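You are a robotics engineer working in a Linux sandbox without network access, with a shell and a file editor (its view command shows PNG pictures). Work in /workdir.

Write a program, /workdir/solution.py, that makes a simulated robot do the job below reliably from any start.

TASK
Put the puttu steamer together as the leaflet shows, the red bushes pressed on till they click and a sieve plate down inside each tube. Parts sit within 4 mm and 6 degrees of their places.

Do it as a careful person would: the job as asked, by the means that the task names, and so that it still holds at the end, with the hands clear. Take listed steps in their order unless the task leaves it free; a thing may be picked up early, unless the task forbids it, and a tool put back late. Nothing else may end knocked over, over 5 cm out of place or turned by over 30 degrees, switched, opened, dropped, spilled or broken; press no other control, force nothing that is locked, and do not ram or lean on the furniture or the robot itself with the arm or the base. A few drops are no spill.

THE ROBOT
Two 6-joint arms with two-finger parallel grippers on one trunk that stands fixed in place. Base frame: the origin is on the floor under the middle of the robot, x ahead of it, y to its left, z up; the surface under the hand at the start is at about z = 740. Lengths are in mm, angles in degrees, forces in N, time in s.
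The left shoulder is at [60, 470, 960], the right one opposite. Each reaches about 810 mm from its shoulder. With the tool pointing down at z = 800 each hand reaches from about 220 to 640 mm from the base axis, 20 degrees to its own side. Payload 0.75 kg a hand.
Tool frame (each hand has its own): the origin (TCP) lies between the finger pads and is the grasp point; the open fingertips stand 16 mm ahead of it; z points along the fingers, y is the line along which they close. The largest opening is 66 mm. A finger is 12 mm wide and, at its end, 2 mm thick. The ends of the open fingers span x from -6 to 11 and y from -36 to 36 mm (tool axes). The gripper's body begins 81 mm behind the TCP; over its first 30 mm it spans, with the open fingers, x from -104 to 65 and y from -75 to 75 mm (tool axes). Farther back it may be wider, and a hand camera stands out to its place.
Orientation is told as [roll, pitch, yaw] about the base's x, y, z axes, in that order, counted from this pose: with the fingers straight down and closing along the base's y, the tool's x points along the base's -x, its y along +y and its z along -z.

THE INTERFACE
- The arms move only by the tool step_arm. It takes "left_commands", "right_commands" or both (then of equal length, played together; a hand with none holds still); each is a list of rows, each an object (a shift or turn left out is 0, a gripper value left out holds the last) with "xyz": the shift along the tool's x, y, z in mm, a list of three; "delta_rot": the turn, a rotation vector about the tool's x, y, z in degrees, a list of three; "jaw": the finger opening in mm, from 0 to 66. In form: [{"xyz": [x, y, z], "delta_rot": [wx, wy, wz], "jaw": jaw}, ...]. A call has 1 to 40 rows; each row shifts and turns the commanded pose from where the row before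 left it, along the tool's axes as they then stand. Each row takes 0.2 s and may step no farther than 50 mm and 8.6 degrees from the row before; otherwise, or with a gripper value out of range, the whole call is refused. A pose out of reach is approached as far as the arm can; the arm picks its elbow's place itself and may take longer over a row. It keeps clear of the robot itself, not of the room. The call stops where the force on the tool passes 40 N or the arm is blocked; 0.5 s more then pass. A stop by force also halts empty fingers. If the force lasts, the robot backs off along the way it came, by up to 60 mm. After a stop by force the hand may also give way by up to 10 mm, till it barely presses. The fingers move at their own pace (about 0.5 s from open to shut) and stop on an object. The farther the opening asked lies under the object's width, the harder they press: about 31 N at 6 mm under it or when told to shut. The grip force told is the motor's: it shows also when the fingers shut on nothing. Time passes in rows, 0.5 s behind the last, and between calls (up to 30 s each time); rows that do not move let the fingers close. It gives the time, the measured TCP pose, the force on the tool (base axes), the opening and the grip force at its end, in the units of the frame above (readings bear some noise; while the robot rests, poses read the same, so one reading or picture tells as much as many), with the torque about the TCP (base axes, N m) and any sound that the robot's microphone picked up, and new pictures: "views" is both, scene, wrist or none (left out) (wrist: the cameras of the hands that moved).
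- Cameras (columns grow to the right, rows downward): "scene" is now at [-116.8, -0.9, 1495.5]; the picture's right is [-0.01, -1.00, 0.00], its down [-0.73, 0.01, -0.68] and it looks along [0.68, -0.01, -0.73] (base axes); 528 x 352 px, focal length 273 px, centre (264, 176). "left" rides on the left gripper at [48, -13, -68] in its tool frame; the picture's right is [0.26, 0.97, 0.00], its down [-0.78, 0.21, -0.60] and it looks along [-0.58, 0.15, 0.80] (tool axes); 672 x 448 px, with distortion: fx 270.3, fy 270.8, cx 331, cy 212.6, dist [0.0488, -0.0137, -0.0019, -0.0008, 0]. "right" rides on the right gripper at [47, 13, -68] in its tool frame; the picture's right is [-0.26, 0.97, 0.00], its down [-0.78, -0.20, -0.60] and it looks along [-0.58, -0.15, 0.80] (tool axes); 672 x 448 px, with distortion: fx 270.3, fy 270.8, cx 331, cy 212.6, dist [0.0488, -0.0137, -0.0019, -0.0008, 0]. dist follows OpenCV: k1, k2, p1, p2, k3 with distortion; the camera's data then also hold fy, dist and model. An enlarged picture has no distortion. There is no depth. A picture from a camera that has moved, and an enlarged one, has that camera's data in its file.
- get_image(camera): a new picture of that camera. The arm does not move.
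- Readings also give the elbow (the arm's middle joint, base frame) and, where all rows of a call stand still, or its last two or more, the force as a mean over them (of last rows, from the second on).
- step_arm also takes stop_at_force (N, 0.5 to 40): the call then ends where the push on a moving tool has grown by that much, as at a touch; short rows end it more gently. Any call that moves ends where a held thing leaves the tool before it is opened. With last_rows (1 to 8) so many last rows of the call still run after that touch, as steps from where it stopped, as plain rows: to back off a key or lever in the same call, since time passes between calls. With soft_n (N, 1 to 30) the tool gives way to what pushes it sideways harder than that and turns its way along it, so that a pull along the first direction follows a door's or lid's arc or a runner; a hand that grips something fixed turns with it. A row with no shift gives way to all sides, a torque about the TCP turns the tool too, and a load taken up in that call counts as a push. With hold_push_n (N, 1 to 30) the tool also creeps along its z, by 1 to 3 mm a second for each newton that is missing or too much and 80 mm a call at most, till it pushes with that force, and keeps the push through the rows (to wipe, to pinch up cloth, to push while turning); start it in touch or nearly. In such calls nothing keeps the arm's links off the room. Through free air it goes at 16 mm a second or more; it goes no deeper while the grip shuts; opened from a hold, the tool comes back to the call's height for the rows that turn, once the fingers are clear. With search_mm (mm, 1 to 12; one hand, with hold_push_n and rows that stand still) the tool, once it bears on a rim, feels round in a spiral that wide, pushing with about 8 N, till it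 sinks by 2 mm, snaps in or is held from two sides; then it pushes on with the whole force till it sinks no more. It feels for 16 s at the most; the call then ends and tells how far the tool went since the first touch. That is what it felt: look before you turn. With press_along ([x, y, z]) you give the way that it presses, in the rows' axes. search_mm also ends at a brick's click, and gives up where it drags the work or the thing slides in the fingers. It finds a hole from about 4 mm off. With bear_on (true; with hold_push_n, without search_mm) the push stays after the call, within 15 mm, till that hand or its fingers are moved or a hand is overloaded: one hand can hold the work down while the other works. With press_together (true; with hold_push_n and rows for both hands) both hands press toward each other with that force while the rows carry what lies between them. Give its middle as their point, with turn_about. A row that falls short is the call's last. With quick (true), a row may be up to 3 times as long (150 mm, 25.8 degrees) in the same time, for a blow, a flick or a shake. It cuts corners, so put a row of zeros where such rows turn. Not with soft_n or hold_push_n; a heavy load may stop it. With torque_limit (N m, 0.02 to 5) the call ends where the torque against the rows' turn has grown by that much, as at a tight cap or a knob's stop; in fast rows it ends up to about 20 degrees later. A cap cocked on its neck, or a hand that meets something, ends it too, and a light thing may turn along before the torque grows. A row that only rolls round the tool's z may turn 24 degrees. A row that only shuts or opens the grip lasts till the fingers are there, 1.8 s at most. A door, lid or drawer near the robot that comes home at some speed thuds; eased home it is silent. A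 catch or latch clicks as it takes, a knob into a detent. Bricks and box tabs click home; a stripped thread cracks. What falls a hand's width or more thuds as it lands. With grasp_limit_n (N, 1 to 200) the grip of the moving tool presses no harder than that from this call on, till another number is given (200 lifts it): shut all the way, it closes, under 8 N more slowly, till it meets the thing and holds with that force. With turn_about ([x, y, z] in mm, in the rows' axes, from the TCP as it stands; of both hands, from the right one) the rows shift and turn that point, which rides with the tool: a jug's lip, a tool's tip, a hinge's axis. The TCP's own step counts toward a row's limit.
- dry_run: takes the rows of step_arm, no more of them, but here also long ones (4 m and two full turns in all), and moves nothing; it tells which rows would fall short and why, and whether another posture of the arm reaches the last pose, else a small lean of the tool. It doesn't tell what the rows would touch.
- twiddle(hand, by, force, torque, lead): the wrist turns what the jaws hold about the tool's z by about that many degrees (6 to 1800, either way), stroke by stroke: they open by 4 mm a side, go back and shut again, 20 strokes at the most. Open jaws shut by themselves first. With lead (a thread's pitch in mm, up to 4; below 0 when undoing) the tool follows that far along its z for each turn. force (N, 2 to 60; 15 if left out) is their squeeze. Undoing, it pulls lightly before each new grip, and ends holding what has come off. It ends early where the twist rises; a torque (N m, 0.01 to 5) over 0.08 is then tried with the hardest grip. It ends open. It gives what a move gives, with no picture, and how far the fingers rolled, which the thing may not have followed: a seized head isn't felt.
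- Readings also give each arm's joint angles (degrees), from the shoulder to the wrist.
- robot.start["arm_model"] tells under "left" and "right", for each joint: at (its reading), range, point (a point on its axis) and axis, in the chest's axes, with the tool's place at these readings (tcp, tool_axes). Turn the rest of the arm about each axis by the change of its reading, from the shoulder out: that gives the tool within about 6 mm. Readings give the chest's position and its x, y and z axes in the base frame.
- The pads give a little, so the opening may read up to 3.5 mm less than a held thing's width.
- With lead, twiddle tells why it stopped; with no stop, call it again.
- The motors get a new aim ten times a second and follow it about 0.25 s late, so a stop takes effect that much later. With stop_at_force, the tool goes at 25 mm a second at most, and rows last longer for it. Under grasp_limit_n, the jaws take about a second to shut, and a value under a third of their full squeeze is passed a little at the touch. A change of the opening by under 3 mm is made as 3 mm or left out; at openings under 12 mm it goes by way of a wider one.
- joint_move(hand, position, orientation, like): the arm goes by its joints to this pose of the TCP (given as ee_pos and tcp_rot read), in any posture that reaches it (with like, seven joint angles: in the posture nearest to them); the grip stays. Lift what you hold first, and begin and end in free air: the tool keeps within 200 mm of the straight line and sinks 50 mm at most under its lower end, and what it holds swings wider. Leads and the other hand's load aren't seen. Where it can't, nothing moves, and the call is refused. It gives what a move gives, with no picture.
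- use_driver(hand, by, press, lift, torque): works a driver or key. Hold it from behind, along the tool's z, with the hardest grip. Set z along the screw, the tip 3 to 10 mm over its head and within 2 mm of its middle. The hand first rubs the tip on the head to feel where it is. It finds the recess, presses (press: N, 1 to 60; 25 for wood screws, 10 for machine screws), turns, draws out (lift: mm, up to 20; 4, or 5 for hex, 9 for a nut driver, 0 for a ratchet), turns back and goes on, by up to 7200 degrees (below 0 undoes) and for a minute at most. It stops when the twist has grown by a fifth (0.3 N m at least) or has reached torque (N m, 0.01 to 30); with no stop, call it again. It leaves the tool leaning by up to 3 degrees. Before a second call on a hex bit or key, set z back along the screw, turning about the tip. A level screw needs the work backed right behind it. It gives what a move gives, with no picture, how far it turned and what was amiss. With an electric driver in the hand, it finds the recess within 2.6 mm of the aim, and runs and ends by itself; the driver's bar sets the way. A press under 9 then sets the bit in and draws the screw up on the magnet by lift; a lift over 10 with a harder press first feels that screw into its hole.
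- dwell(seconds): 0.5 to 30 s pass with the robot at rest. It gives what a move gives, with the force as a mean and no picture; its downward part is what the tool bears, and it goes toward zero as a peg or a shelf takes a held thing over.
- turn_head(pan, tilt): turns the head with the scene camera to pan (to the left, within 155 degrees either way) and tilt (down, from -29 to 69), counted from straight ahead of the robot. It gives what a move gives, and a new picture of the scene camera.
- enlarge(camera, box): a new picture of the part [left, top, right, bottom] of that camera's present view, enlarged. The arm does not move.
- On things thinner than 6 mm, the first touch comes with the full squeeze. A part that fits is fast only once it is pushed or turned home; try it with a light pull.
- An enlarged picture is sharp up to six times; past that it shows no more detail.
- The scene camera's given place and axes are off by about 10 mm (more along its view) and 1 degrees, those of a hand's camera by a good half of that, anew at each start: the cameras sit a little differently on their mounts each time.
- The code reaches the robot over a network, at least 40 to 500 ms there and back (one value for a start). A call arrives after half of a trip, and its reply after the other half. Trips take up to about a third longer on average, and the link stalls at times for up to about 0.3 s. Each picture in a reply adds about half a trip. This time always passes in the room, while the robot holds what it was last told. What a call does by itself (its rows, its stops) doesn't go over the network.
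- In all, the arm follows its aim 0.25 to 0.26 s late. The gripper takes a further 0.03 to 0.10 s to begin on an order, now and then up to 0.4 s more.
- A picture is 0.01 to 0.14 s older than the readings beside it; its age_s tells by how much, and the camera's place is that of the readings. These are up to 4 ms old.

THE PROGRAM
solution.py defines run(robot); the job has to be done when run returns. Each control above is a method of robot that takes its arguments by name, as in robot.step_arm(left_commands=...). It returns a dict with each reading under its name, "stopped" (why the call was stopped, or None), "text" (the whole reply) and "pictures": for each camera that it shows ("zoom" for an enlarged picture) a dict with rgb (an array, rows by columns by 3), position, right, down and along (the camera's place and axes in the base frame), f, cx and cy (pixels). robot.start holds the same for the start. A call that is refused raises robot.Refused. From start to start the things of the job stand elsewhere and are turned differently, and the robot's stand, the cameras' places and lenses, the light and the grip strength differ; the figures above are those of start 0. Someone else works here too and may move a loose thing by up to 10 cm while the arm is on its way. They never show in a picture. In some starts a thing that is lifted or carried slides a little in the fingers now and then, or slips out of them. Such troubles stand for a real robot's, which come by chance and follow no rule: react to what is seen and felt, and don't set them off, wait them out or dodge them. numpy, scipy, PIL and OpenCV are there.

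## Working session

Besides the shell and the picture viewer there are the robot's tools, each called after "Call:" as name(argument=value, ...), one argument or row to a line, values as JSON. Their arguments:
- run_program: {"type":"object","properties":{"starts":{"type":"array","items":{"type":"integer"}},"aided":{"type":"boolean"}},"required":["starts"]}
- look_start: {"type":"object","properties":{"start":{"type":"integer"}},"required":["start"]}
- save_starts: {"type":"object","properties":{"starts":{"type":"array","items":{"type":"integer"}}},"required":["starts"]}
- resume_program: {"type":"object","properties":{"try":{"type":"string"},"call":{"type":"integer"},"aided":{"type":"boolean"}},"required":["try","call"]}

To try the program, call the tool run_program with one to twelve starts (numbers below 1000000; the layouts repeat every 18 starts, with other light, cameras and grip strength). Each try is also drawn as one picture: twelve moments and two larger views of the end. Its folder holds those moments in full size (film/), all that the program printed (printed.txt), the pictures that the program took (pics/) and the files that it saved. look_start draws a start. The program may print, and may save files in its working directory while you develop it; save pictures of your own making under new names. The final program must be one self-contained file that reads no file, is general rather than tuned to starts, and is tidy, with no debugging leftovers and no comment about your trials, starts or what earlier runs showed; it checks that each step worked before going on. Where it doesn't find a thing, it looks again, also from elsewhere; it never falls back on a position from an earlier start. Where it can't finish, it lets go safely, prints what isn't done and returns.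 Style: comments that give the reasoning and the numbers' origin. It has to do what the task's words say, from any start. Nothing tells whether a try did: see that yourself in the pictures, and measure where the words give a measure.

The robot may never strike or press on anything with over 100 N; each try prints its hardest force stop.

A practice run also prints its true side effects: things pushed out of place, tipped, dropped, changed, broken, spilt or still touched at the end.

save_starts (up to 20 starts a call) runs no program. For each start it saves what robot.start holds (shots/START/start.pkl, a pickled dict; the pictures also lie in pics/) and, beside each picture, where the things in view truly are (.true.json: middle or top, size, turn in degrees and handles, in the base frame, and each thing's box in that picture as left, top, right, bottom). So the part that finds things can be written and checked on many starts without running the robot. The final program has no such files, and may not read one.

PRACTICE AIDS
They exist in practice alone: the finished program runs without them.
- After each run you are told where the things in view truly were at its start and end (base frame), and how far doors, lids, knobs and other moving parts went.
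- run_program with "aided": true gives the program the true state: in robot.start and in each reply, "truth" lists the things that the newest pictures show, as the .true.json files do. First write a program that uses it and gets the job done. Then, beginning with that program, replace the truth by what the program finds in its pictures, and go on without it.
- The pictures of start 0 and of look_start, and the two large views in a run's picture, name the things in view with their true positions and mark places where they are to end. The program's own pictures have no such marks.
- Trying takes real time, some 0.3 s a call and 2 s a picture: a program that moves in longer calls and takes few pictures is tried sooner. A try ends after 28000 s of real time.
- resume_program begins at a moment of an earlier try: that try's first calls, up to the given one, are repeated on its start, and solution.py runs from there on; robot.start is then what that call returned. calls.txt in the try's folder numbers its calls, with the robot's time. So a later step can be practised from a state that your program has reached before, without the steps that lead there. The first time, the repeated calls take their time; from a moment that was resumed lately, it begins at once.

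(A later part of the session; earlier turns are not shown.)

```bash
cd /workdir; cat dev/src/00*.py dev/src/10*.py dev/src/20*.py
```

```text
"""Puts the puttu steamer together in the leaflet's order: lid, bushes, tubes, sieves, caps.

The parts fit with under 2 mm of play, while the arms' readings are off by degrees. So the
program first calibrates arms and cameras on the parts themselves, by fitting the parts' known
edges to pictures, and keeps refining that fit. Before each fitting it measures the held part
and its seat in the same pictures, lowers the part in closed loop, and then checks the result.

Units are mm, degrees and N. A pose is a 4 x 4 matrix, in the base frame unless told otherwise.
"""
from collections import namedtuple
from itertools import product

import cv2
import numpy as np
from scipy.spatial.distance import cdist
from scipy.spatial.transform import Rotation


class Trouble(Exception):
    """A step did not work out; the caller looks again and tries anew."""


# ------------------------------------------------------------------------------------ geometry

X, Y, Z = np.eye(3)


def turn(vector):
    """Rotation matrix of a rotation vector in degrees."""
    return cv2.Rodrigues(np.radians(vector, dtype=float))[0]


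def turn_vector(rotation):
    return Rotation.from_matrix(rotation).as_rotvec(degrees=True)


def pose(position=(0, 0, 0), rotation=None):
    matrix = np.eye(4)
    matrix[:3, 3] = position
    if rotation is not None:
        matrix[:3, :3] = rotation
    return matrix


def inverse(matrix):
    return pose(-matrix[:3, 3] @ matrix[:3, :3], matrix[:3, :3].T)


def raised(matrix, height):
    return pose(height * Z) @ matrix


def carry(matrix, points):
    return points @ matrix[:3, :3].T + matrix[:3, 3]


def lean_of(matrix):
    """Angle between a pose's z axis and the vertical."""
    return np.degrees(np.arccos(np.clip(matrix[2, 2], -1, 1)))


def bearing(vector):
    return np.degrees(np.arctan2(vector[1], vector[0]))


def wrap(angle):
    return (angle + 180) % 360 - 180


def unit(vectors):
    return vectors / (np.linalg.norm(vectors, axis=-1, keepdims=True) + 1e-12)


# ----------------------------------------------------------------------------------- the robot

TABLE = 740.0
DECK_FRONT, DECK_TOP = 175.0, 833.0  # the plate that the arms stand on
SIDES = ("left", "right")
SHOULDERS = {"left": np.array([60.0, 470, 960]), "right": np.array([60.0, -470, 960])}
FINGERS_DOWN = np.diag([-1.0, 1, -1])
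# From arm_model, with all joints at zero: each joint's axis, the link behind it and its range.
# The model's third joint is fixed and left out here.
AXES = (-Z, Y, Y, -Z, Y, -Z)
LINKS = (0 * Z, 59.5 * X + 300 * Z, 300 * Z, 0 * Z, 0 * Z, 199.75 * Z)
# The ranges are drawn in: off the stops, and off the stretched elbow and the straight wrist,
# where small moves of the tool take large moves of the joints.
RANGES = np.array([(-170, 170), (-98, 66), (30, 168), (-150, 150), (12, 122), (-168, 168)])
OPEN = 66.0


def tool_at(position, yaw, tilt, lean=0.0):
    """Tool pose with the fingers tilted from straight down toward the bearing yaw."""
    return pose(position, turn(yaw * Z) @ turn(-tilt * Y) @ turn(lean * X) @ FINGERS_DOWN)


def angles_of(tool):
    """Yaw, tilt and lean, as tool_at takes them."""
    return Rotation.from_matrix(tool[:3, :3] @ FINGERS_DOWN).as_euler("ZYX", True) * (1, -1, 1)


def read_tool(side, joints):
    """The tool pose that the robot reads at these joint readings."""
    matrix = pose(SHOULDERS[side])
    for axis, link, angle in zip(AXES, LINKS, joints):
        matrix = matrix @ pose(rotation=turn(angle * axis)) @ pose(link)
    return matrix


def read_joints(side, tool):
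    """Inverse of read_tool, elbow up. Out of reach it gives the stretched arm."""
    wrist = carry(tool, -LINKS[5]) - SHOULDERS[side]
    upper, fore, span = np.linalg.norm([LINKS[1], LINKS[2], wrist], axis=1)
    cosines = np.array([upper**2 - fore**2, fore**2 - upper**2]) + span**2
    inner, outer = np.degrees(np.arccos(np.clip(cosines / (2 * span) / (upper, fore), -1, 1)))
    slope = bearing([wrist[2], np.hypot(*wrist[:2])])
    waist = -bearing(wrist)
    shoulder = slope - inner - bearing(LINKS[1][::-2])
    hand = (turn(-waist * Z) @ turn((slope + outer) * Y)).T @ tool[:3, :3]
    return np.array([waist, shoulder, slope + outer - shoulder, -bearing(hand[:, 2]),
                     lean_of(hand), -bearing(hand[2] * (-1, 1, 1))])


def hand_balls(jaw):
    """Balls (x, y, z, radius) that fill the hand, in the tool frame; sizes as seen from the side."""
    balls = []
    for z, radius in ((14.5, 1.5), (10, 2), (4, 3), (-4, 4.6), (-15, 6.6), (-30, 9.5),
                      (-48, 10.5), (-66, 10.5)):
        half = min(26, 4.5 + 0.44 * (16 - z)) - radius  # the fingers flare toward their roots
        balls += [(3.5 + x * half, y * (jaw / 2 + radius), z, radius)
                  for x, y in product((-1, -0.33, 0.33, 1), (-1, 1))]
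    balls += [(x, y, -87, 14) for x, y in product((-16, 2, 20), range(-63, 64, 21))]  # rail
    balls += [(55, y, -77, 14) for y in (-15, 15)]  # hand camera
    balls += [(x, y, z, 18) for (x, z), y in product(((-89, -108), (-68, -117), (-45, -118)),
                                                     (-9, 9))]  # block across from the camera
    balls += [(-10, 0, -113, 25), (0, 0, -150, 38), (0, 0, -180, 36), (0, 0, -205, 36)]  # wrist
    return np.array(balls)


def arm_balls(side, joints, tool, hand):
    """The hand's balls at that tool pose, and those of forearm and upper arm."""
    shoulder = SHOULDERS[side]
    elbow = shoulder + turn(-joints[0] * Z) @ turn(joints[1] * Y) @ LINKS[1]
    links = np.vstack([np.linspace(carry(tool, -LINKS[5]), elbow, 11),
                       np.linspace(elbow, shoulder, 8)])
    radii = np.r_[hand[:, 3], np.full(10, 33), np.full(9, 48)]
    return np.c_[np.vstack([carry(tool, hand[:, :3]), links]), radii]


# ----------------------------------------------------------------------------------- the parts
# Each part is told in its own frame: the origin in the middle of its foot, z up. The sizes were
# measured on close pictures. Only edges are listed that show in any light; the bare steel sides
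# mirror the table and hardly show.

BRIGHT, WARM = 0, 1  # what changes across an edge: the brightness, or red against green and blue
# A circle; fall is the way (outward, upward) in which the cue falls across it.
Ring = namedtuple("Ring", "radius height cue fall at", defaults=[(0, 0)])
# The two outlines of a cone from (radius, height) low to high; fall is +1 outward, -1 inward.
Flank = namedtuple("Flank", "low high cue fall")
Line = namedtuple("Line", "start end cue fall")
# patches: groups of edges that are sought as one. skins: (at, profile) of surfaces of revolution
# that hide things. bulk: (at, inner radius, outer radius, from height, to height) to keep off.
Shape = namedtuple("Shape", "name patches skins bulk yaws", defaults=[(), (), (0,)])

MIDDLE = (0, 0)
NOZZLES = [tuple(46.9 * turn(angle * Z)[:2, 0]) for angle in (90, 210, 330)]

POT = Shape(
    "pot",
    [[Ring(83.3, 79.5, BRIGHT, (1, 0)), Ring(80.1, 79.5, BRIGHT, (-1, 0))]],
    [(MIDDLE, [(0, 0), (72, 0), (86, 14), (91, 35), (83, 79), (80.4, 79)])],
    [(MIDDLE, 0, 91, 0, 60), (MIDDLE, 80, 87, 60, 80)])
LID = Shape(
    "lid",
    [[Ring(85, 10.4, BRIGHT, (1, 0))],
     [Ring(8.5, 12, BRIGHT, (0, 1)), Ring(10.8, 40, BRIGHT, (-1, 0)),
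      Flank((8.5, 12), (10.8, 40), BRIGHT, -1)]]
    + [[Ring(12, 27, BRIGHT, (-1, 0), at)] for at in NOZZLES],
    [(MIDDLE, [(84.5, 10.2), (8.2, 10.2), (10.5, 40), (0, 40)])]
    + [(at, [(14.5, 10.4), (14.5, 26), (0, 26)]) for at in NOZZLES],
    [(MIDDLE, 0, 85, 0, 10.4), (MIDDLE, 0, 11, 10, 44)] + [(at, 0, 15, 10, 27) for at in NOZZLES],
    range(0, 120, 4))
BUSH = Shape(
    "bush",
    [[Ring(24.4, 1.5, WARM, (1, 0)), Ring(24.4, 12.8, WARM, (1, 0)), Ring(22.5, 14.8, WARM, (1, 0)),
      Ring(15.3, 1.5, WARM, (-1, 0)), Ring(15.3, 14, BRIGHT, (-1, 0)),
      Flank((24.4, 1.5), (24.4, 12.8), WARM, 1)]],
    [(MIDDLE, [(15.6, 1.5), (24.1, 1.5), (24.1, 12.8), (22.2, 14.5), (16.8, 14.5), (15.6, 13.5),
               (15.6, 1.5)])],
    [(MIDDLE, 15, 24.5, 0, 15)])
TUBE = Shape(
    "tube",
    [[Ring(26.1, 124.5, BRIGHT, (-1, 0)), Ring(28, 124.5, BRIGHT, (1, 0))],
     [Ring(29, 55.4, BRIGHT, (0, 1)), Ring(28, 94.8, BRIGHT, (0, -1)),
      Flank((29, 55.4), (29, 94.8), BRIGHT, -1)],
     [Ring(19.6, 18, BRIGHT, (-1, 0))]],
    [(MIDDLE, [(27.5, 0), (27.5, 124), (26.4, 124), (26.4, 0)])],
    [(MIDDLE, 26, 28, 0, 125), (MIDDLE, 0, 29, 0, 95)])
SIEVE = Shape(
    "sieve",
    [[Ring(24.2, 2, WARM, (-1, 0))]],
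    [(MIDDLE, [(23.7, 1.8), (2, 1.8), (2, 101), (6.2, 101), (6.2, 113), (0, 113)])],
    [(MIDDLE, 0, 24.2, 0, 2), (MIDDLE, 0, 6.5, 0, 114)])
CAP = Shape(
    "cap",
    [[Ring(27.1, 19.5, BRIGHT, (1, 0)), Ring(7.9, 22.5, BRIGHT, (0, 1)),
      Ring(9.9, 36.3, BRIGHT, (-1, 0)), Flank((7.9, 22.5), (9.9, 36.3), BRIGHT, -1)]],
    [(MIDDLE, [(31.5, 0), (31.5, 10), (26.8, 19.3), (7.6, 22.3), (9.6, 36.3), (0, 36.3)])],
    [(MIDDLE, 0, 32, 0, 21), (MIDDLE, 0, 10, 20, 40)])
# The leaflet's board, which leans back; its frame stands under the middle of its lower edge.
BOARD_WIDTH, BOARD_TOP, BOARD_DEPTH = 420.0, 96 * X + 265 * Z, 193.0
LEAFLET = Shape(
    "leaflet",
    [[Line(-BOARD_WIDTH / 2 * Y, BOARD_WIDTH / 2 * Y, BRIGHT, -X)]
     + [Line(way * BOARD_WIDTH / 2 * Y, way * BOARD_WIDTH / 2 * Y + 0.7 * BOARD_TOP, BRIGHT, way * Y)
        for way in (-1, 1)]],
    yaws=range(-40, 41, 2))


def fingertips(jaw):
    """The outline of the fingers' ends as their own camera sees it, in the tool frame."""
    patch = []
    for way in (-1, 1):
        front, back, front_root, back_root = (
            np.array([x, way * (jaw / 2 + y), z])
            for x, y, z in ((8, 0.8, 16), (-0.5, -0.3, 13.8), (17, 8, -4), (-9, -0.3, -6)))
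        patch += [Line(front, back, BRIGHT, -Z), Line(front, front_root, BRIGHT, -X),
                  Line(back, back_root, BRIGHT, X)]
    return Shape("fingertips", [patch])


def edge_points(edge, eye, scale):
    """Points along an edge as seen from eye, some 4 px apart (scale is in px per mm), with their
    tangents and the way that the cue falls."""
    if isinstance(edge, Ring):
        angles = np.linspace(0, 2 * np.pi, int(np.clip(1.5 * edge.radius * scale, 12, 80)), False)
        out = np.outer(np.cos(angles), X) + np.outer(np.sin(angles), Y)
        return np.c_[edge.radius * out + (*edge.at, edge.height),
                     np.outer(out[:, 0], Y) - np.outer(out[:, 1], X),
                     edge.fall[0] * out + edge.fall[1] * Z]
    if isinstance(edge, Line):
        run = edge.end - edge.start
        count = int(np.clip(np.linalg.norm(run) * scale / 4, 3, 30))
        points = edge.start + np.outer(np.linspace(0.1, 0.9, count), run)
        return np.c_[points, np.tile(np.r_[unit(run), edge.fall], (count, 1))]
    (r0, h0), (r1, h1) = edge.low, edge.high
    cosine = (r0 + (r1 - r0) / (h1 - h0) * (eye[2] - h0)) / np.hypot(*eye[:2])
    lines = [np.empty((0, 9))]
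    for way in (-1, 1) if abs(cosine) < 0.9 else ():
        out = turn((bearing(eye) + way * np.degrees(np.arccos(cosine))) * Z)[:, 0]
        line = Line(r0 * out + h0 * Z, r1 * out + h1 * Z, edge.cue, edge.fall * out)
        lines.append(edge_points(line, eye, scale))
    return np.vstack(lines)


def behind_skins(shape, points, eye):
    """Which points the shape hides from eye; all in the shape's frame."""
    hidden = np.zeros(len(points), bool)
    length = np.linalg.norm(eye - points, axis=1, keepdims=True)
    ray = (eye - points) / length
    for at, profile in shape.skins:
        # Each piece of the profile is a cone; a flat one is given a tiny rise.
        start = points - (*at, 0)
        (r0, h0), (r1, h1) = np.transpose(profile[:-1]), np.transpose(profile[1:])
        h1 = h1 + 0.01 * (h0 == h1)
        slope = (r1 - r0) / (h1 - h0)
        radius, growth = r0 + slope * (start[:, 2:] - h0), slope * ray[:, 2:]
        a = (ray[:, :2] ** 2).sum(1, keepdims=True) - growth**2
        b = (start[:, :2] * ray[:, :2]).sum(1, keepdims=True) - radius * growth
        c = (start[:, :2] ** 2).sum(1, keepdims=True) - radius**2
        with np.errstate(all="ignore"):
            for way in (-1, 1):
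                along = (way * np.sqrt(b * b - a * c) - b) / a
                height = start[:, 2:] + along * ray[:, 2:]
                hidden |= ((along > 0.7) & (along < length)
                           & ((height - h0) * (height - h1) < 0)).any(1)
    return hidden


def behind_balls(balls, points, eye):
    length = np.linalg.norm(points - eye, axis=1, keepdims=True)
    centres = balls[:, :3] - eye
    along = ((points - eye) / length) @ centres.T
    nearest = np.clip(along, 0, length)
    return ((centres**2).sum(1) + nearest * (nearest - 2 * along) < balls[:, 3] ** 2).any(1)

cat: 'dev/src/00*.py': No such file or directory
```

```bash
cd /workdir; cat dev/src/30*.py dev/src/40*.py
```

```text
# ------------------------------------------------------------------------------------ pictures

def camera_pose(picture):
    left, _, right = np.linalg.svd(np.transpose([picture[k] for k in ("right", "down", "along")]))
    return pose(picture["position"], left @ right)


class View:
    """A picture with its lens, and the state of the arms when it was taken."""

    BINS = 16
    # Steps of the two cues per px that count as a sure edge.
    FULL_STEP = (0.06, 0.025)

    def __init__(self, picture, camera, joints, jaws):
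        self.camera, self.joints, self.jaws = camera, joints, jaws
        self.focal = np.array([picture["f"], picture.get("fy", picture["f"])])
        self.centre = np.array([picture["cx"], picture["cy"]]) - 0.5  # counted from pixel middles
        self.distortion = picture.get("dist")
        self.size = np.array(picture["rgb"].shape[1::-1])
        # Logarithms make both cues blind to exposure and colour cast; the 14 tames dark grain.
        red, green, blue = np.log(
            cv2.GaussianBlur(picture["rgb"].astype(np.float32), (0, 0), 0.8) + 14).transpose(2, 0, 1)
        self.cues = np.dstack([(red + green + blue) / 3, red - (green + blue) / 2]) / np.float32(
            self.FULL_STEP)
        self.maps = {}

    def project(self, points):
        """Pixels of points that are given in the camera's frame."""
        flat = points[..., :2] / np.maximum(points[..., 2:], 1)
        if self.distortion is not None:
            k1, k2, p1, p2, _ = self.distortion
            square = np.minimum((flat**2).sum(-1, keepdims=True), 2.6)  # beyond lies no picture
            flat = (flat * (1 + k1 * square + k2 * square**2 + 2 * flat @ [[p2], [p1]])
                    + square * (p2, p1))
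        return flat * self.focal + self.centre

    def inside(self, pixels):
        return ((pixels > 3) & (pixels < self.size - 4)).all(-1)

    def edge_map(self, cue, direction):
        """For each pixel, how surely (0 to 255) within 2 px of it the cue rises in that direction."""
        if (cue, direction) not in self.maps:
            if cue not in self.maps:
                self.maps[cue] = [cv2.Sobel(self.cues[..., cue], cv2.CV_32F, *order, scale=1 / 8)
                                  for order in ((1, 0), (0, 1))]
            dx, dy = self.maps[cue]
            cos, sin = turn(direction * 360 / self.BINS * Z)[:2, 0].tolist()
            rise = dx * cos + dy * sin - 1.5 * np.abs(dy * cos - dx * sin)
            spread = cv2.dilate((np.clip(rise, 0, 1) * 255).astype(np.uint8), np.ones((3, 3)))
            self.maps[cue, direction] = cv2.blur(spread, (3, 3))
        return self.maps[cue, direction]

    def edge_maps(self, edges):
        directions = np.round(bearing(edges.normal.T) * self.BINS / 360).astype(int) % self.BINS
        return [self.edge_map(*key) for key in zip(edges.cue.tolist(), directions.tolist())]

    def shift_scores(self, edges, reach):
        """For each shift of the edges by up to reach px, how many of their points meet an edge."""
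        size = 2 * reach + 1
        scores = np.zeros((size, size), np.float32)
        for edge_map, (u, v) in zip(self.edge_maps(edges), np.round(edges.pixel).astype(int) - reach):
            window = edge_map[max(v, 0):v + size, max(u, 0):u + size]
            scores[max(-v, 0):, max(-u, 0):][:window.shape[0], :window.shape[1]] += window
        return scores / 255

    def nearest_edges(self, edges, reach):
        """How far along its normal each point's true edge lies, in px, and how sure that is."""
        steps = np.arange(-reach - 1, reach + 2)
        across = edges.normal[:, ::-1] * (1, -1)
        profile = 0
        for aside in (-1.5, 0, 1.5):
            at = ((edges.pixel + aside * across)[:, None]
                  + steps[:, None] * edges.normal[:, None]).astype(np.float32)
            profile += cv2.remap(self.cues, at, None, cv2.INTER_LINEAR,
                                 borderMode=cv2.BORDER_REPLICATE) / 3
        rows = np.arange(len(profile))
        profile = profile[rows, :, edges.cue]
        rise = (profile[:, 2:] - profile[:, :-2]) / 2
        peaks = np.where((rise[:, 1:-1] >= rise[:, :-2]) & (rise[:, 1:-1] > rise[:, 2:]),
                         np.maximum(rise[:, 1:-1], 0), 0)
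        best = (peaks * np.exp(-2 * (steps[2:-2] / reach) ** 2)).argmax(1)
        before, peak, after = (rise[rows, best + k] for k in range(3))
        offset = steps[2:-2][best] + (before - after) / 2 / np.minimum(before - 2 * peak + after, -1e-6)
        sure = np.clip(1.5 * peaks[rows, best] - 0.25, 0, 1)
        return np.where(sure > 0, offset, 0), sure


class Edges:
    """The edge points of a shape at a place, as a camera at eye would show them."""

    def __init__(self, shape, place, view, eye):
        to_camera = inverse(eye) @ place
        seen_from = inverse(to_camera)[:3, 3]
        scale = view.focal[0] / np.linalg.norm(seen_from - 40 * Z)
        rows = [(edge_points(edge, seen_from, scale), edge.cue, number)
                for number, patch in enumerate(shape.patches) for edge in patch]
        points, tangents, falls = np.split(np.vstack([row[0] for row in rows]), 3, axis=1)
        self.cue, self.patch = np.repeat([row[1:] for row in rows],
                                         [len(row[0]) for row in rows], axis=0).T
        self.point = carry(place, points)
        self.pixel = view.project(carry(to_camera, points))
        # slope[i] holds how point i's pixel changes with its place in the base frame.
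        self.slope = np.stack([view.project(carry(inverse(eye), self.point + 0.1 * axis)) - self.pixel
                               for axis in (X, Y, Z)], axis=2) / 0.1
        along, fall = (np.einsum("nij,nj->ni", self.slope, vectors @ place[:3, :3].T)
                       for vectors in (tangents, falls))
        normal = unit(along[:, ::-1] * (1, -1))
        self.normal = normal * -np.sign((normal * fall).sum(1, keepdims=True))  # the cue rises
        self.ahead = carry(to_camera, points)[:, 2] > 20

    def __len__(self):
        return len(self.point)

    def only(self, which):
        some = object.__new__(Edges)
        some.__dict__ = {name: values[which] for name, values in vars(self).items()}
        return some

    def twist_slope(self):
        """How each pixel changes with a small shift and a small turn about the base's origin."""
        return np.concatenate([self.slope, np.cross(self.point[:, None], self.slope)], axis=2)


# -------------------------------------------------------------------- what is where, and how surely

class Frame:
    """A pose relative to a parent frame, perhaps through a joint, that is known only roughly.
    Its six errors (three shifts, three turns, in its own axes) are part of the scene's state."""

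    def __init__(self, scene, parent, local, spread, joint=None):
        self.parent, self.local, self.joint = parent, local, joint
        self.errors = slice(6 * len(scene.frames), 6 * len(scene.frames) + 6)
        scene.frames.append(self)
        scene.covariance = np.pad(scene.covariance, (0, 6))
        scene.loosen(self, spread)

    def chain(self, joints=None):
        """The frames from the base to this one, each with its pose."""
        chain = self.parent.chain(joints) if self.parent else []
        above = chain[-1][1] if chain else np.eye(4)
        if self.joint:
            side, number = self.joint
            above = above @ pose(rotation=turn(joints[side][number] * AXES[number]))
        return chain + [(self, above @ self.local)]

    def pose(self, joints=None):
        return self.chain(joints)[-1][1]

    def twists(self, joints, size):
        """How each error of the scene shifts this frame and turns it about the base's origin."""
        twists = np.zeros((6, size))
        for frame, place in self.chain(joints):
            twists[:, frame.errors] = twist_of(place)
        return twists


def twist_of(place):
    axes = place[:3, :3]
    return np.block([[axes, np.radians(np.cross(place[:3, 3], axes.T).T)],
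                     [np.zeros((3, 3)), np.radians(axes)]])


class Thing(Frame):
    """A part or the leaflet. Its parent is None on the table, a hand's grip, or what it sits on."""

    def __init__(self, scene, shape, place, spread):
        super().__init__(scene, None, place, spread)
        self.shape = shape
        scene.things.append(self)


def on_table(shift, yaw=0):
    """The spread of something that stands flat."""
    return shift, shift, 0.2, 0.1, 0.1, yaw


class Scene:
    """One joint estimate of the things' places and of the errors of the arms and cameras: a
    Kalman filter whose measurements are the things' edges in pictures."""

    # What one picture can tell about a thing at best, as the shapes are no more exact than that.
    SHAPE_SPREAD = np.array([0.2, 0.2, 0.3, 0.25, 0.25, 0.25])
    # The readings' errors as the robot's description gives them, laid on the frame before each
    # joint: some mm at the base and the fingers, degrees in the joints and most in the wrist.
    ARM_SPREADS = ((4, 4, 4, 0.1, 0.1, 1.5), (0, 0, 0, 0, 1.5, 0), (0.5, 0.5, 0.5, 0, 1.5, 0),
                   (0.5, 0.5, 0.5, 0, 0, 4), (0, 0, 0, 0, 3, 0), (0, 0, 0, 0, 0, 4),
                   (2, 2, 3, 0, 0, 0))

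    def __init__(self, head, mounts):
        self.frames, self.things, self.covariance = [], [], np.zeros((0, 0))
        self.cameras = {"scene": Frame(self, None, head, (6, 6, 10, 1, 1, 1))}
        self.tools, self.grips = {}, {}
        for side in SIDES:
            frame = Frame(self, None, pose(SHOULDERS[side]), self.ARM_SPREADS[0])
            for number, link in enumerate(LINKS):
                frame = Frame(self, frame, pose(link), self.ARM_SPREADS[number + 1], (side, number))
            self.tools[side] = frame
            self.cameras[side] = Frame(self, frame, mounts[side], (4, 4, 7, 0.6, 0.6, 0.6))
            self.grips[side] = Frame(self, frame, np.eye(4), np.zeros(6))

    def loosen(self, frame, spread):
        """The frame may have moved by about so much."""
        self.covariance[frame.errors, frame.errors] += np.diag(np.square(spread))

    def put(self, frame, parent, local, spread):
        """The frame is known anew, whatever was known of it before."""
        frame.parent, frame.local = parent, local
        self.covariance[frame.errors] = self.covariance[:, frame.errors] = 0
        self.loosen(frame, spread)

    def correct(self, errors):
        for frame in self.frames:
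            error = errors[frame.errors]
            frame.local = frame.local @ pose(error[:3], turn(error[3:]))

    def of(self, shape):
        return [thing for thing in self.things if thing.shape is shape]

    def robot_balls(self, side, joints, jaw):
        return arm_balls(side, joints[side], self.tools[side].pose(joints), hand_balls(jaw))

    def hidden(self, view, eye, points):
        """Which points lie behind the things, the arms or the deck."""
        with np.errstate(all="ignore"):
            share = (DECK_FRONT + 2 - points[:, 0]) / (eye[0] - points[:, 0])
            hidden = (share > 0) & (share < 1) & (
                points[:, 2] + share * (eye[2] - points[:, 2]) < DECK_TOP + 2)
        for side in SIDES:
            balls = self.robot_balls(side, view.joints, view.jaws[side])
            balls[:, 3] = 1.1 * balls[:, 3] + 1  # to close the gaps between them
            outside = np.linalg.norm(balls[:, :3] - eye, axis=1) > balls[:, 3] + 4
            hidden |= behind_balls(balls[outside], points, eye)
        for thing in self.things:
            if thing.shape.skins:
                place = thing.pose(view.joints)
                radius, top = np.max([(outer, top) for _, _, outer, _, top in thing.shape.bulk], 0)
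                bound = np.r_[carry(place, top / 2 * Z), np.hypot(radius, top / 2)]
                near = ~hidden & behind_balls(bound[None], points, eye)
                hidden[near] = behind_skins(thing.shape, carry(inverse(place), points[near]),
                                            carry(inverse(place), eye))
        return hidden

    def sights(self, views, fingers):
        """For each thing in each view: its visible edges, and how the errors move it there."""
        sights, size = [], len(self.covariance)
        for view in views:
            camera = self.cameras[view.camera]
            eye = camera.pose(view.joints)
            shown = []
            for thing in self.things:
                edges = Edges(thing.shape, thing.pose(view.joints), view, eye)
                shown.append((thing, edges.only(edges.ahead & view.inside(edges.pixel))))
            hidden = self.hidden(view, eye[:3, 3], np.vstack([e.point for _, e in shown] + [Z]))
            masks = np.split(~hidden, np.cumsum([len(edges) for _, edges in shown]))
            shown = [(thing, edges.only(mask)) for (thing, edges), mask in zip(shown, masks)]
            if fingers and view.camera in SIDES:
                tool = self.tools[view.camera]
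                edges = Edges(fingertips(view.jaws[view.camera]), tool.pose(view.joints), view, eye)
                shown.append((tool, edges.only(view.inside(edges.pixel))))
            camera_twists = camera.twists(view.joints, size)
            sights += [(view, frame, edges, frame.twists(view.joints, size) - camera_twists)
                       for frame, edges in shown if len(edges) >= 10]
        return sights

    def match(self, views, fingers):
        """Brings the estimate within a pixel or two of the views, from as far off as its spread
        allows. Each patch is sought over its whole range; the patches are then taken one by one,
        each narrowing the range of the rest. Several are tried as the first."""
        slopes, maps, noises = [], [], []
        for view, _, edges, twists in self.sights(views, fingers):
            for number in np.unique(edges.patch):
                patch = edges.only(edges.patch == number)
                if len(patch) >= 10:
                    slope = patch.twist_slope().mean(0) @ twists
                    spread = np.sqrt(np.diag(slope @ self.covariance @ slope.T).max())
                    found = view.shift_scores(patch, int(min(3.5 * spread + 3, 90)))
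                    slopes.append(slope)
                    # About a third of a patch's points meet some edge by chance.
                    maps.append((found - 0.35 * len(patch)) * min(1, 50 / len(patch)))
                    # An arc or a line tells little along itself.
                    noises.append(np.linalg.inv(patch.normal.T @ patch.normal / len(patch)
                                                + 0.002 * np.eye(2)))
        if not maps:
            return
        gain = self.covariance @ np.vstack(slopes).T
        spreads = np.vstack(slopes) @ gain
        order = list(np.argsort([-scores.max() for scores in maps]))
        tries = [take_in_turn([first] + [n for n in order if n != first], maps, noises, spreads)
                 for first in order[:5]]
        self.correct(gain @ max(tries, key=lambda one: one[0])[1])

    def fit(self, views, search=True, fingers=False, since=None):
        """Takes the views into the estimate. Gives, for each thing, how many of its edge points
        should show and how many of them do. With since, a state from snapshot, all that was
        learned after it is replaced by these views."""
        places, covariance = since or self.snapshot()
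        if search:
            self.match(views, fingers)
        size = len(covariance)
        for reach in (5, 4, 3, 2, 2):
            weight, pull, counts = np.zeros((size, size)), np.zeros(size), {}
            for view, frame, edges, twists in self.sights(views, fingers):
                offset, sure = view.nearest_edges(edges, reach)
                counts[frame] = counts.get(frame, 0) + np.array(
                    [len(edges), (sure * (np.abs(offset) < 1)).sum()])
                slope = np.einsum("ni,nij->nj", edges.normal, edges.twist_slope())
                # Edges are good to half a pixel; those that lie far off belong to something else.
                weighted = slope.T * sure / (1 + (3 * offset / reach) ** 2) ** 2 / 0.5**2
                slack = twist_of(frame.pose(view.joints)) * self.SHAPE_SPREAD
                weighted = np.linalg.solve(np.eye(6) + weighted @ slope @ slack @ slack.T, weighted)
                weight += twists.T @ (weighted @ slope) @ twists
                pull += twists.T @ (weighted @ offset)
            moves = np.array([inverse(old) @ frame.local for old, frame in zip(places, self.frames)])
            moved = np.c_[moves[:, :3, 3], turn_vector(moves[:, :3, :3])].ravel()
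            after = np.linalg.solve(np.eye(size) + covariance @ weight, covariance)
            self.correct(after @ (pull + weight @ moved) - moved)
        self.covariance = (after + after.T) / 2
        return counts

    def snapshot(self):
        return [frame.local for frame in self.frames], self.covariance.copy()

    def scan(self, view, shape, box, step, yaws=None, height=TABLE):
        """Slides a shape over a box (x from, x to, y from, y to) of the table. Gives the best
        places as (share of its edges found, pose), the best first."""
        eye = self.cameras[view.camera].pose(view.joints)
        to_camera, found = inverse(eye), []
        # Over a block of 12 x 12 steps the same edges show, and run the same way.
        offsets = np.array(list(product(np.arange(-5.5, 6) * step, repeat=2))) @ [X, Y]
        blocks = [np.arange(low + 6 * step, high + 6 * step, 12 * step)
                  for low, high in (box[:2], box[2:])]
        for x, y, yaw in product(*blocks, yaws or shape.yaws):
            place = pose((x, y, height), turn(yaw * Z))
            edges = Edges(shape, place, view, eye)
            edges = edges.only(~behind_skins(shape, carry(inverse(place), edges.point),
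                                             carry(inverse(place), eye[:3, 3])))
            if not (edges.ahead.all() and view.inside(edges.pixel).any()):
                continue
            pixels = view.project(carry(to_camera, edges.point)[:, None] + offsets @ eye[:3, :3])
            pixels = np.clip(pixels + 0.5, 0, view.size - 1).astype(int)
            shares = np.mean([edge_map[at[:, 1], at[:, 0]]
                              for edge_map, at in zip(view.edge_maps(edges), pixels)], axis=0) / 255
            found.append((shares.max(), pose(offsets[shares.argmax()]) @ place))
        return sorted(found, key=lambda one: -one[0])


def take_in_turn(order, maps, noises, spreads):
    """Gives each patch in turn its likeliest shift, given those before it. Returns the total
    evidence, and weights w such that spreads @ w are the shifts that all patches then have."""
    total, taken, shifts = 0, [], []
    expected, left = np.zeros(len(spreads)), spreads.copy()
    noise = np.zeros_like(spreads)
    for number in order:
        rows = [2 * number, 2 * number + 1]
        noise[np.ix_(rows, rows)] = noises[number]
        spread = left[np.ix_(rows, rows)] + noises[number]
        (a, b), (_, c) = sharpness = np.linalg.inv(spread)
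        steps = np.arange(len(maps[number])) - len(maps[number]) // 2
        du, dv = steps - expected[rows[0]], steps[:, None] - expected[rows[1]]
        evidence = maps[number] - (a * du**2 + 2 * b * du * dv + c * dv**2) / 2
        v, u = np.unravel_index(evidence.argmax(), evidence.shape)
        # The wider the range, the likelier a match by chance.
        worth = evidence[v, u] - np.log(np.linalg.det(spread) / np.linalg.det(noises[number])) / 2
        if worth > 0:
            gain = left[:, rows] @ sharpness
            expected += gain @ (steps[[u, v]] - expected[rows])
            left -= gain @ left[rows]
            total, taken, shifts = total + worth, taken + rows, shifts + list(steps[[u, v]])
    weights = np.zeros(len(spreads))
    weights[taken] = np.linalg.solve((spreads + noise)[np.ix_(taken, taken)], shifts)
    return total, weights
```

```bash
cd /workdir; cat dev/src/50*.py dev/src/60*.py
```

```text
# ------------------------------------------------------------------------------- keeping clear

class Obstacles:
    """All that one arm has to keep off, as upright hollow cylinders, boxes and balls."""

    def __init__(self, scene, joints, jaws, side, without=()):
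        rings = [(pose((*shoulder[:2], 0)), 0, 70, DECK_TOP, 990) for shoulder in SHOULDERS.values()]
        # (pose, low corner, high corner): the deck, the table, and the wall to the right.
        boxes = [(np.eye(4), (-400, -650, DECK_TOP - 60), (DECK_FRONT, 650, DECK_TOP)),
                 (np.eye(4), (0, -2000, 0), (2000, 2000, TABLE)),
                 (np.eye(4), (0, -2000, 0), (2000, -650, 2000))]
        for thing in scene.things:
            if thing in without:
                continue
            place = thing.pose(joints)
            rings += [(place @ pose((*at, 0)), *sizes) for at, *sizes in thing.shape.bulk]
            if thing.shape is LEAFLET:
                board = place @ pose(rotation=turn(bearing(BOARD_TOP[::-2]) * Y))
                half, length = BOARD_WIDTH / 2 + 5, np.linalg.norm(BOARD_TOP)
                boxes += [(board, (-5, -half, 0), (60, half, length + 5)),
                          (place, (BOARD_TOP[0] / 2, -half, 0), (BOARD_DEPTH, half, BOARD_TOP[2] / 2))]
        self.ring_frames, self.box_frames = (np.array([inverse(one[0]) for one in group])
                                             for group in (rings, boxes))
        inner, outer, low, high = np.transpose([ring[1:] for ring in rings])
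        inner = np.where(inner > 0, inner, -outer)
        self.ring_low, self.ring_high = np.c_[inner, low][:, None], np.c_[outer, high][:, None]
        self.box_low, self.box_high = (np.array([box[n] for box in boxes])[:, None] for n in (1, 2))
        other = other_side(side)
        self.other_arm = scene.robot_balls(other, joints, jaws[other])

    def gaps(self, balls):
        """The gap between the balls and each obstacle: the deck's first, the other arm's last."""
        in_rings, in_boxes = (balls[:, :3] @ frames[:, :3, :3].transpose(0, 2, 1) + frames[:, None, :3, 3]
                              for frames in (self.ring_frames, self.box_frames))
        in_rings = np.dstack([np.hypot(in_rings[..., 0], in_rings[..., 1]), in_rings[..., 2]])
        gaps = []
        for points, low, high in ((in_boxes, self.box_low, self.box_high),
                                  (in_rings, self.ring_low, self.ring_high)):
            beyond = np.maximum(low - points, points - high)
            distance = np.linalg.norm(np.maximum(beyond, 0), axis=2) + np.minimum(beyond.max(2), 0)
            gaps.append((distance - balls[:, 3]).min(1))
        between = cdist(balls[:, :3], self.other_arm[:, :3]) - balls[:, 3:] - self.other_arm[:, 3]
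        return np.r_[gaps[0], gaps[1], between.min() - 20]  # the robot wants room between its arms


def other_side(side):
    return SIDES[side == "left"]


def outline_balls(shape):
    """Small balls on the outside of a part, in its own frame."""
    return np.array([(*(at + outer * turn(angle * Z)[:2, 0]), height, 1)
                     for at, _, outer, low, high in shape.bulk
                     for angle in np.linspace(0, 360, int(6 + outer / 3), False)
                     for height in np.linspace(low, high, int(2 + (high - low) / 50))])


class Planner:
    """Finds the ways of one arm, with the given opening and load, among the obstacles."""

    def __init__(self, arm, obstacles, jaw, load=None):
        self.arm, self.obstacles = arm, obstacles
        self.hand = hand_balls(jaw) if load is None else np.vstack([hand_balls(jaw), load])

    def gaps(self, tool, slack=0):
        """The gaps at a tool pose, or None if the joints would pass their ranges plus slack."""
        joints = self.arm.joints_for(tool)
        if not (np.abs(joints - RANGES.mean(1)) < np.ptp(RANGES, axis=1) / 2 + slack).all():
            return None
        side = self.arm.side
        gaps = self.obstacles.gaps(arm_balls(side, joints, tool, self.hand)[:-8])
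        if gaps[0] < 60:
            # The robot itself keeps some 15 mm off its deck, and goes by its readings for that.
            as_read = arm_balls(side, joints, read_tool(side, joints), self.hand)[:-8]
            gaps[0] = min(gaps[0], self.obstacles.gaps(as_read)[0] - 12)
        return gaps

    def clear(self, tool, margin, slack=0):
        gaps = self.gaps(tool, slack)
        return gaps is not None and (gaps >= margin).all()

    def polar(self, tool):
        """Reach, bearing, height and the tool's angles, about the shoulder. Straight lines in
        these terms are the arm's natural arcs, and keep a held part upright."""
        offset = tool[:3, 3] - SHOULDERS[self.arm.side]
        yaw, tilt, lean = angles_of(tool)
        return np.array([np.hypot(*offset[:2]), bearing(offset), tool[2, 3],
                         wrap(yaw - bearing(offset)), tilt, lean])

    def leg(self, start, end):
        """Tool poses from start to end, both polar, at most 28 mm and 7 degrees apart."""
        reach, swing, rise, yaw, tilt, lean = end - start
        length = np.linalg.norm([reach, np.radians(swing) * max(start[0], end[0]), rise])
        count = int(max(length / 28, np.linalg.norm([swing + yaw, tilt, lean]) / 7)) + 1
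        shoulder = SHOULDERS[self.arm.side] * (1, 1, 0)
        return [tool_at(shoulder + turn(swing * Z) @ (reach, 0, height), swing + yaw, tilt, lean)
                for reach, swing, height, yaw, tilt, lean in np.linspace(start, end, count + 1)[1:]]

    def way(self, start, goal, margin):
        """Tool poses that lead from start to goal with margin, or as much as the ends have."""
        ends = [self.gaps(start, slack=180), self.gaps(goal, slack=5)]
        if ends[1] is None:
            raise Trouble(f"the {self.arm.side} arm cannot reach that pose")
        margins = np.minimum(margin, np.min(ends, axis=0) - 1)
        first, last = self.polar(start), self.polar(goal)
        for stops in self.detours(first, last):
            stops = [first, *stops, last]
            tools = [tool for a, b in zip(stops, stops[1:]) for tool in self.leg(a, b)]
            # Every fourth pose first: most ways that fail, fail over a stretch.
            if all(self.clear(tool, margins, slack=8) for n in (2, 0, 1, 3) for tool in tools[n::4]):
                return tools
        raise Trouble(f"no free way for the {self.arm.side} arm")

    @staticmethod
    def detours(first, last):
        yield []
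        low = min(first[2], last[2])
        for height, nearer in product(np.arange(low + 30, 1230, 35), (0, 50, 120)):
            yield [np.r_[end[0] - nearer * (end[0] > 400), end[1], max(end[2], height), end[3:]]
                   for end in (first, last)]
        random = np.random.default_rng(0)
        for _ in range(300):
            yield [first + share * (last - first) + random.normal((-20, 0, 70, 0, 0, 0),
                                                                  (70, 12, 60, 15, 0, 0))
                   for share in np.sort(random.uniform(-0.2, 1.2, 2)).clip(0, 1)]


# -------------------------------------------------------------------------------------- moving

class Arm:
    """Moves one arm. Its methods take and give true poses, as the scene has them calibrated."""

    SAG = 8 * Z  # the soft joints come to rest 4 to 20 mm under the command

    def __init__(self, body, side):
        self.body, self.side, self.scene = body, side, body.scene
        self.grip = self.scene.grips[side]
        self.aim = None  # the commanded pose in the robot's own terms, where it is known
        self.held = None

    def tool(self, joints=None):
        joints = self.body.joints[self.side] if joints is None else joints
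        return self.scene.tools[self.side].pose({self.side: joints})

    def joints_for(self, tool):
        """The joint readings at which the tool truly has this pose."""
        joints = wanted = read_joints(self.side, tool)
        for _ in range(3):
            joints = joints + wanted - read_joints(self.side, self.tool(joints))
        return joints

    def planner(self, jaw=None, without=()):
        """A planner for the arm as it is now, with what it holds."""
        body, load = self.body, None
        if self.held:
            load = outline_balls(self.held.shape)
            load[:, :3] = carry(self.in_hand(), load[:, :3])
        obstacles = Obstacles(self.scene, body.joints, body.jaws, self.side, [self.held, *without])
        return Planner(self, obstacles, body.jaws[self.side] if jaw is None else jaw, load)

    def in_hand(self):
        return self.grip.local @ self.held.local

    def play(self, rows, **options):
        for first in range(0, len(rows), 40):
            reply = self.body.call(self.body.robot.step_arm,
                                   **{f"{self.side}_commands": rows[first:first + 40]}, **options)
            if reply["stopped"]:
                self.aim = None
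                raise Trouble(f"the {self.side} arm stopped: {reply['stopped']}")
        return reply

    def anchor(self):
        """Rows count from the commanded pose, which no reading tells; a joint move sets it."""
        joints = self.body.joints[self.side]
        self.aim = raised(read_tool(self.side, joints), self.SAG[2])
        angles = Rotation.from_matrix(self.aim[:3, :3] @ FINGERS_DOWN).as_euler("xyz", True)
        self.body.call(self.body.robot.joint_move, hand=self.side, position=self.aim[:3, 3].tolist(),
                       orientation=angles.tolist(), like=np.insert(joints, 2, 0).tolist())

    def command(self, tools, **options):
        """Commands the tool through these poses."""
        if self.aim is None:
            self.anchor()
        rows = []
        for tool in tools:
            aim = read_tool(self.side, self.joints_for(tool))
            move = inverse(self.aim) @ aim
            shift, spin = move[:3, 3], turn_vector(move[:3, :3])
            count = int(max(np.linalg.norm(shift) / 32, np.linalg.norm(spin) / 8.4)) + 1
            rows += [{"xyz": (shift @ turn(spin * n / count) / count).tolist(),
                      "delta_rot": (spin / count).tolist()} for n in range(count)]
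            self.aim = aim
        return self.play(rows, **options)

    def travel(self, goal, margin=30):
        tools = self.planner().way(self.tool(), goal, margin)
        self.command([pose(self.SAG) @ tool for tool in tools])

    def set_jaw(self, opening, **options):
        self.play([{"jaw": float(opening)}], **options)

    def park(self):
        """High beside the table, out of the head camera's view and of the other arm's way."""
        goal = tool_at((250, 0.96 * SHOULDERS[self.side][1], 1130), 0, 0)
        if np.linalg.norm(self.tool()[:3, 3] - goal[:3, 3]) > 60:
            self.travel(goal, margin=50)

    def viewpoint(self, target, distance, swing, tilt):
        """The tool pose from which the hand camera has target just beyond the fingertips."""
        tool = tool_at(0 * Z, bearing(target - SHOULDERS[self.side]) + swing, tilt)
        seen = carry(tool @ self.scene.cameras[self.side].local, distance * unit(Z - 0.3 * Y))
        return pose(target - seen) @ tool


class Body:
    """The robot's latest readings, its arms and its cameras."""

    def __init__(self, robot):
        self.robot = robot
        self.note(robot.start)
        # Table and parts fill the head camera's picture from this tilt.
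        reply = self.call(robot.turn_head, pan=0, tilt=45)
        pictures = {**robot.start["pictures"], **reply["pictures"]}
        self.scene = Scene(camera_pose(pictures["scene"]), {
            side: inverse(self.read_pose(robot.start, side)) @ camera_pose(pictures[side])
            for side in SIDES})
        self.lenses = {name: View(picture, name, self.joints, self.jaws)
                       for name, picture in pictures.items()}
        self.arms = {side: Arm(self, side) for side in SIDES}

    @staticmethod
    def read_pose(reply, side):
        rotation = Rotation.from_euler("xyz", reply[f"{side}_tcp_rot"], degrees=True).as_matrix()
        return pose(reply[f"{side}_ee_pos"], rotation @ FINGERS_DOWN)

    def note(self, reply):
        self.joints = {side: read_joints(side, self.read_pose(reply, side)) for side in SIDES}
        self.jaws = {side: reply[f"{side}_gripper_width"] for side in SIDES}

    def call(self, control, **arguments):
        try:
            reply = control(**arguments)
        except self.robot.Refused as refusal:
            raise Trouble(f"the robot refused: {refusal}") from refusal
        self.note(reply)
        return reply

    def box_around(self, camera, points):
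        """The part of a camera's picture that shows these points, at most sixfold enlarged."""
        lens = self.lenses[camera]
        pixels = lens.project(carry(inverse(self.scene.cameras[camera].pose(self.joints)), points))
        half = lens.size / 2 * np.clip((np.ptp(pixels, axis=0) / lens.size).max(), 1 / 6, 1)
        middle = np.clip((pixels.min(0) + pixels.max(0)) / 2, half, lens.size - half)
        return [*(middle - half).tolist(), *(middle + half).tolist()]

    def look(self, **wishes):
        """Views by camera name: of the given points, enlarged, or the whole picture for None."""
        self.call(self.robot.dwell, seconds=0.5)
        before = self.joints
        pictures = {camera: self.robot.get_image(camera=camera)["pictures"][camera] if points is None
                    else self.robot.enlarge(camera=camera,
                                            box=self.box_around(camera, points))["pictures"]["zoom"]
                    for camera, points in wishes.items()}
        # The arms creep for seconds after a move, so each picture gets readings in between.
        self.call(self.robot.dwell, seconds=0.5)
        shares = np.arange(1, len(pictures) + 1) / (len(pictures) + 3)
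        return [View(picture, camera, {side: before[side] + share * (self.joints[side] - before[side])
                                       for side in SIDES}, self.jaws)
                for (camera, picture), share in zip(pictures.items(), shares)]

    def table_view(self):
        """The head camera's picture, pieced together from fourfold enlargements of the table."""
        lens = self.lenses["scene"]
        corners = np.array(list(product(TABLE_BOX[:2], TABLE_BOX[2:], [TABLE])) + [(650, 0, 1000)])
        pixels = lens.project(carry(inverse(self.scene.cameras["scene"].pose()), corners))
        width, height = (lens.size // 4).tolist()
        top = int(np.clip(pixels[:, 1].min(), 0, height))
        rows = min(int(np.ptp(pixels[:, 1]) / height) + 1, 3)
        tiles = [[self.robot.enlarge(camera="scene", box=[u, v, u + width, v + height])["pictures"]["zoom"]
                  for u in range(0, 4 * width, width)] for v in range(top, top + rows * height, height)]
        whole = np.vstack([np.hstack([tile["rgb"] for tile in row]) for row in tiles])
        return View({**tiles[0][0], "rgb": whole}, "scene", self.joints, self.jaws)
```

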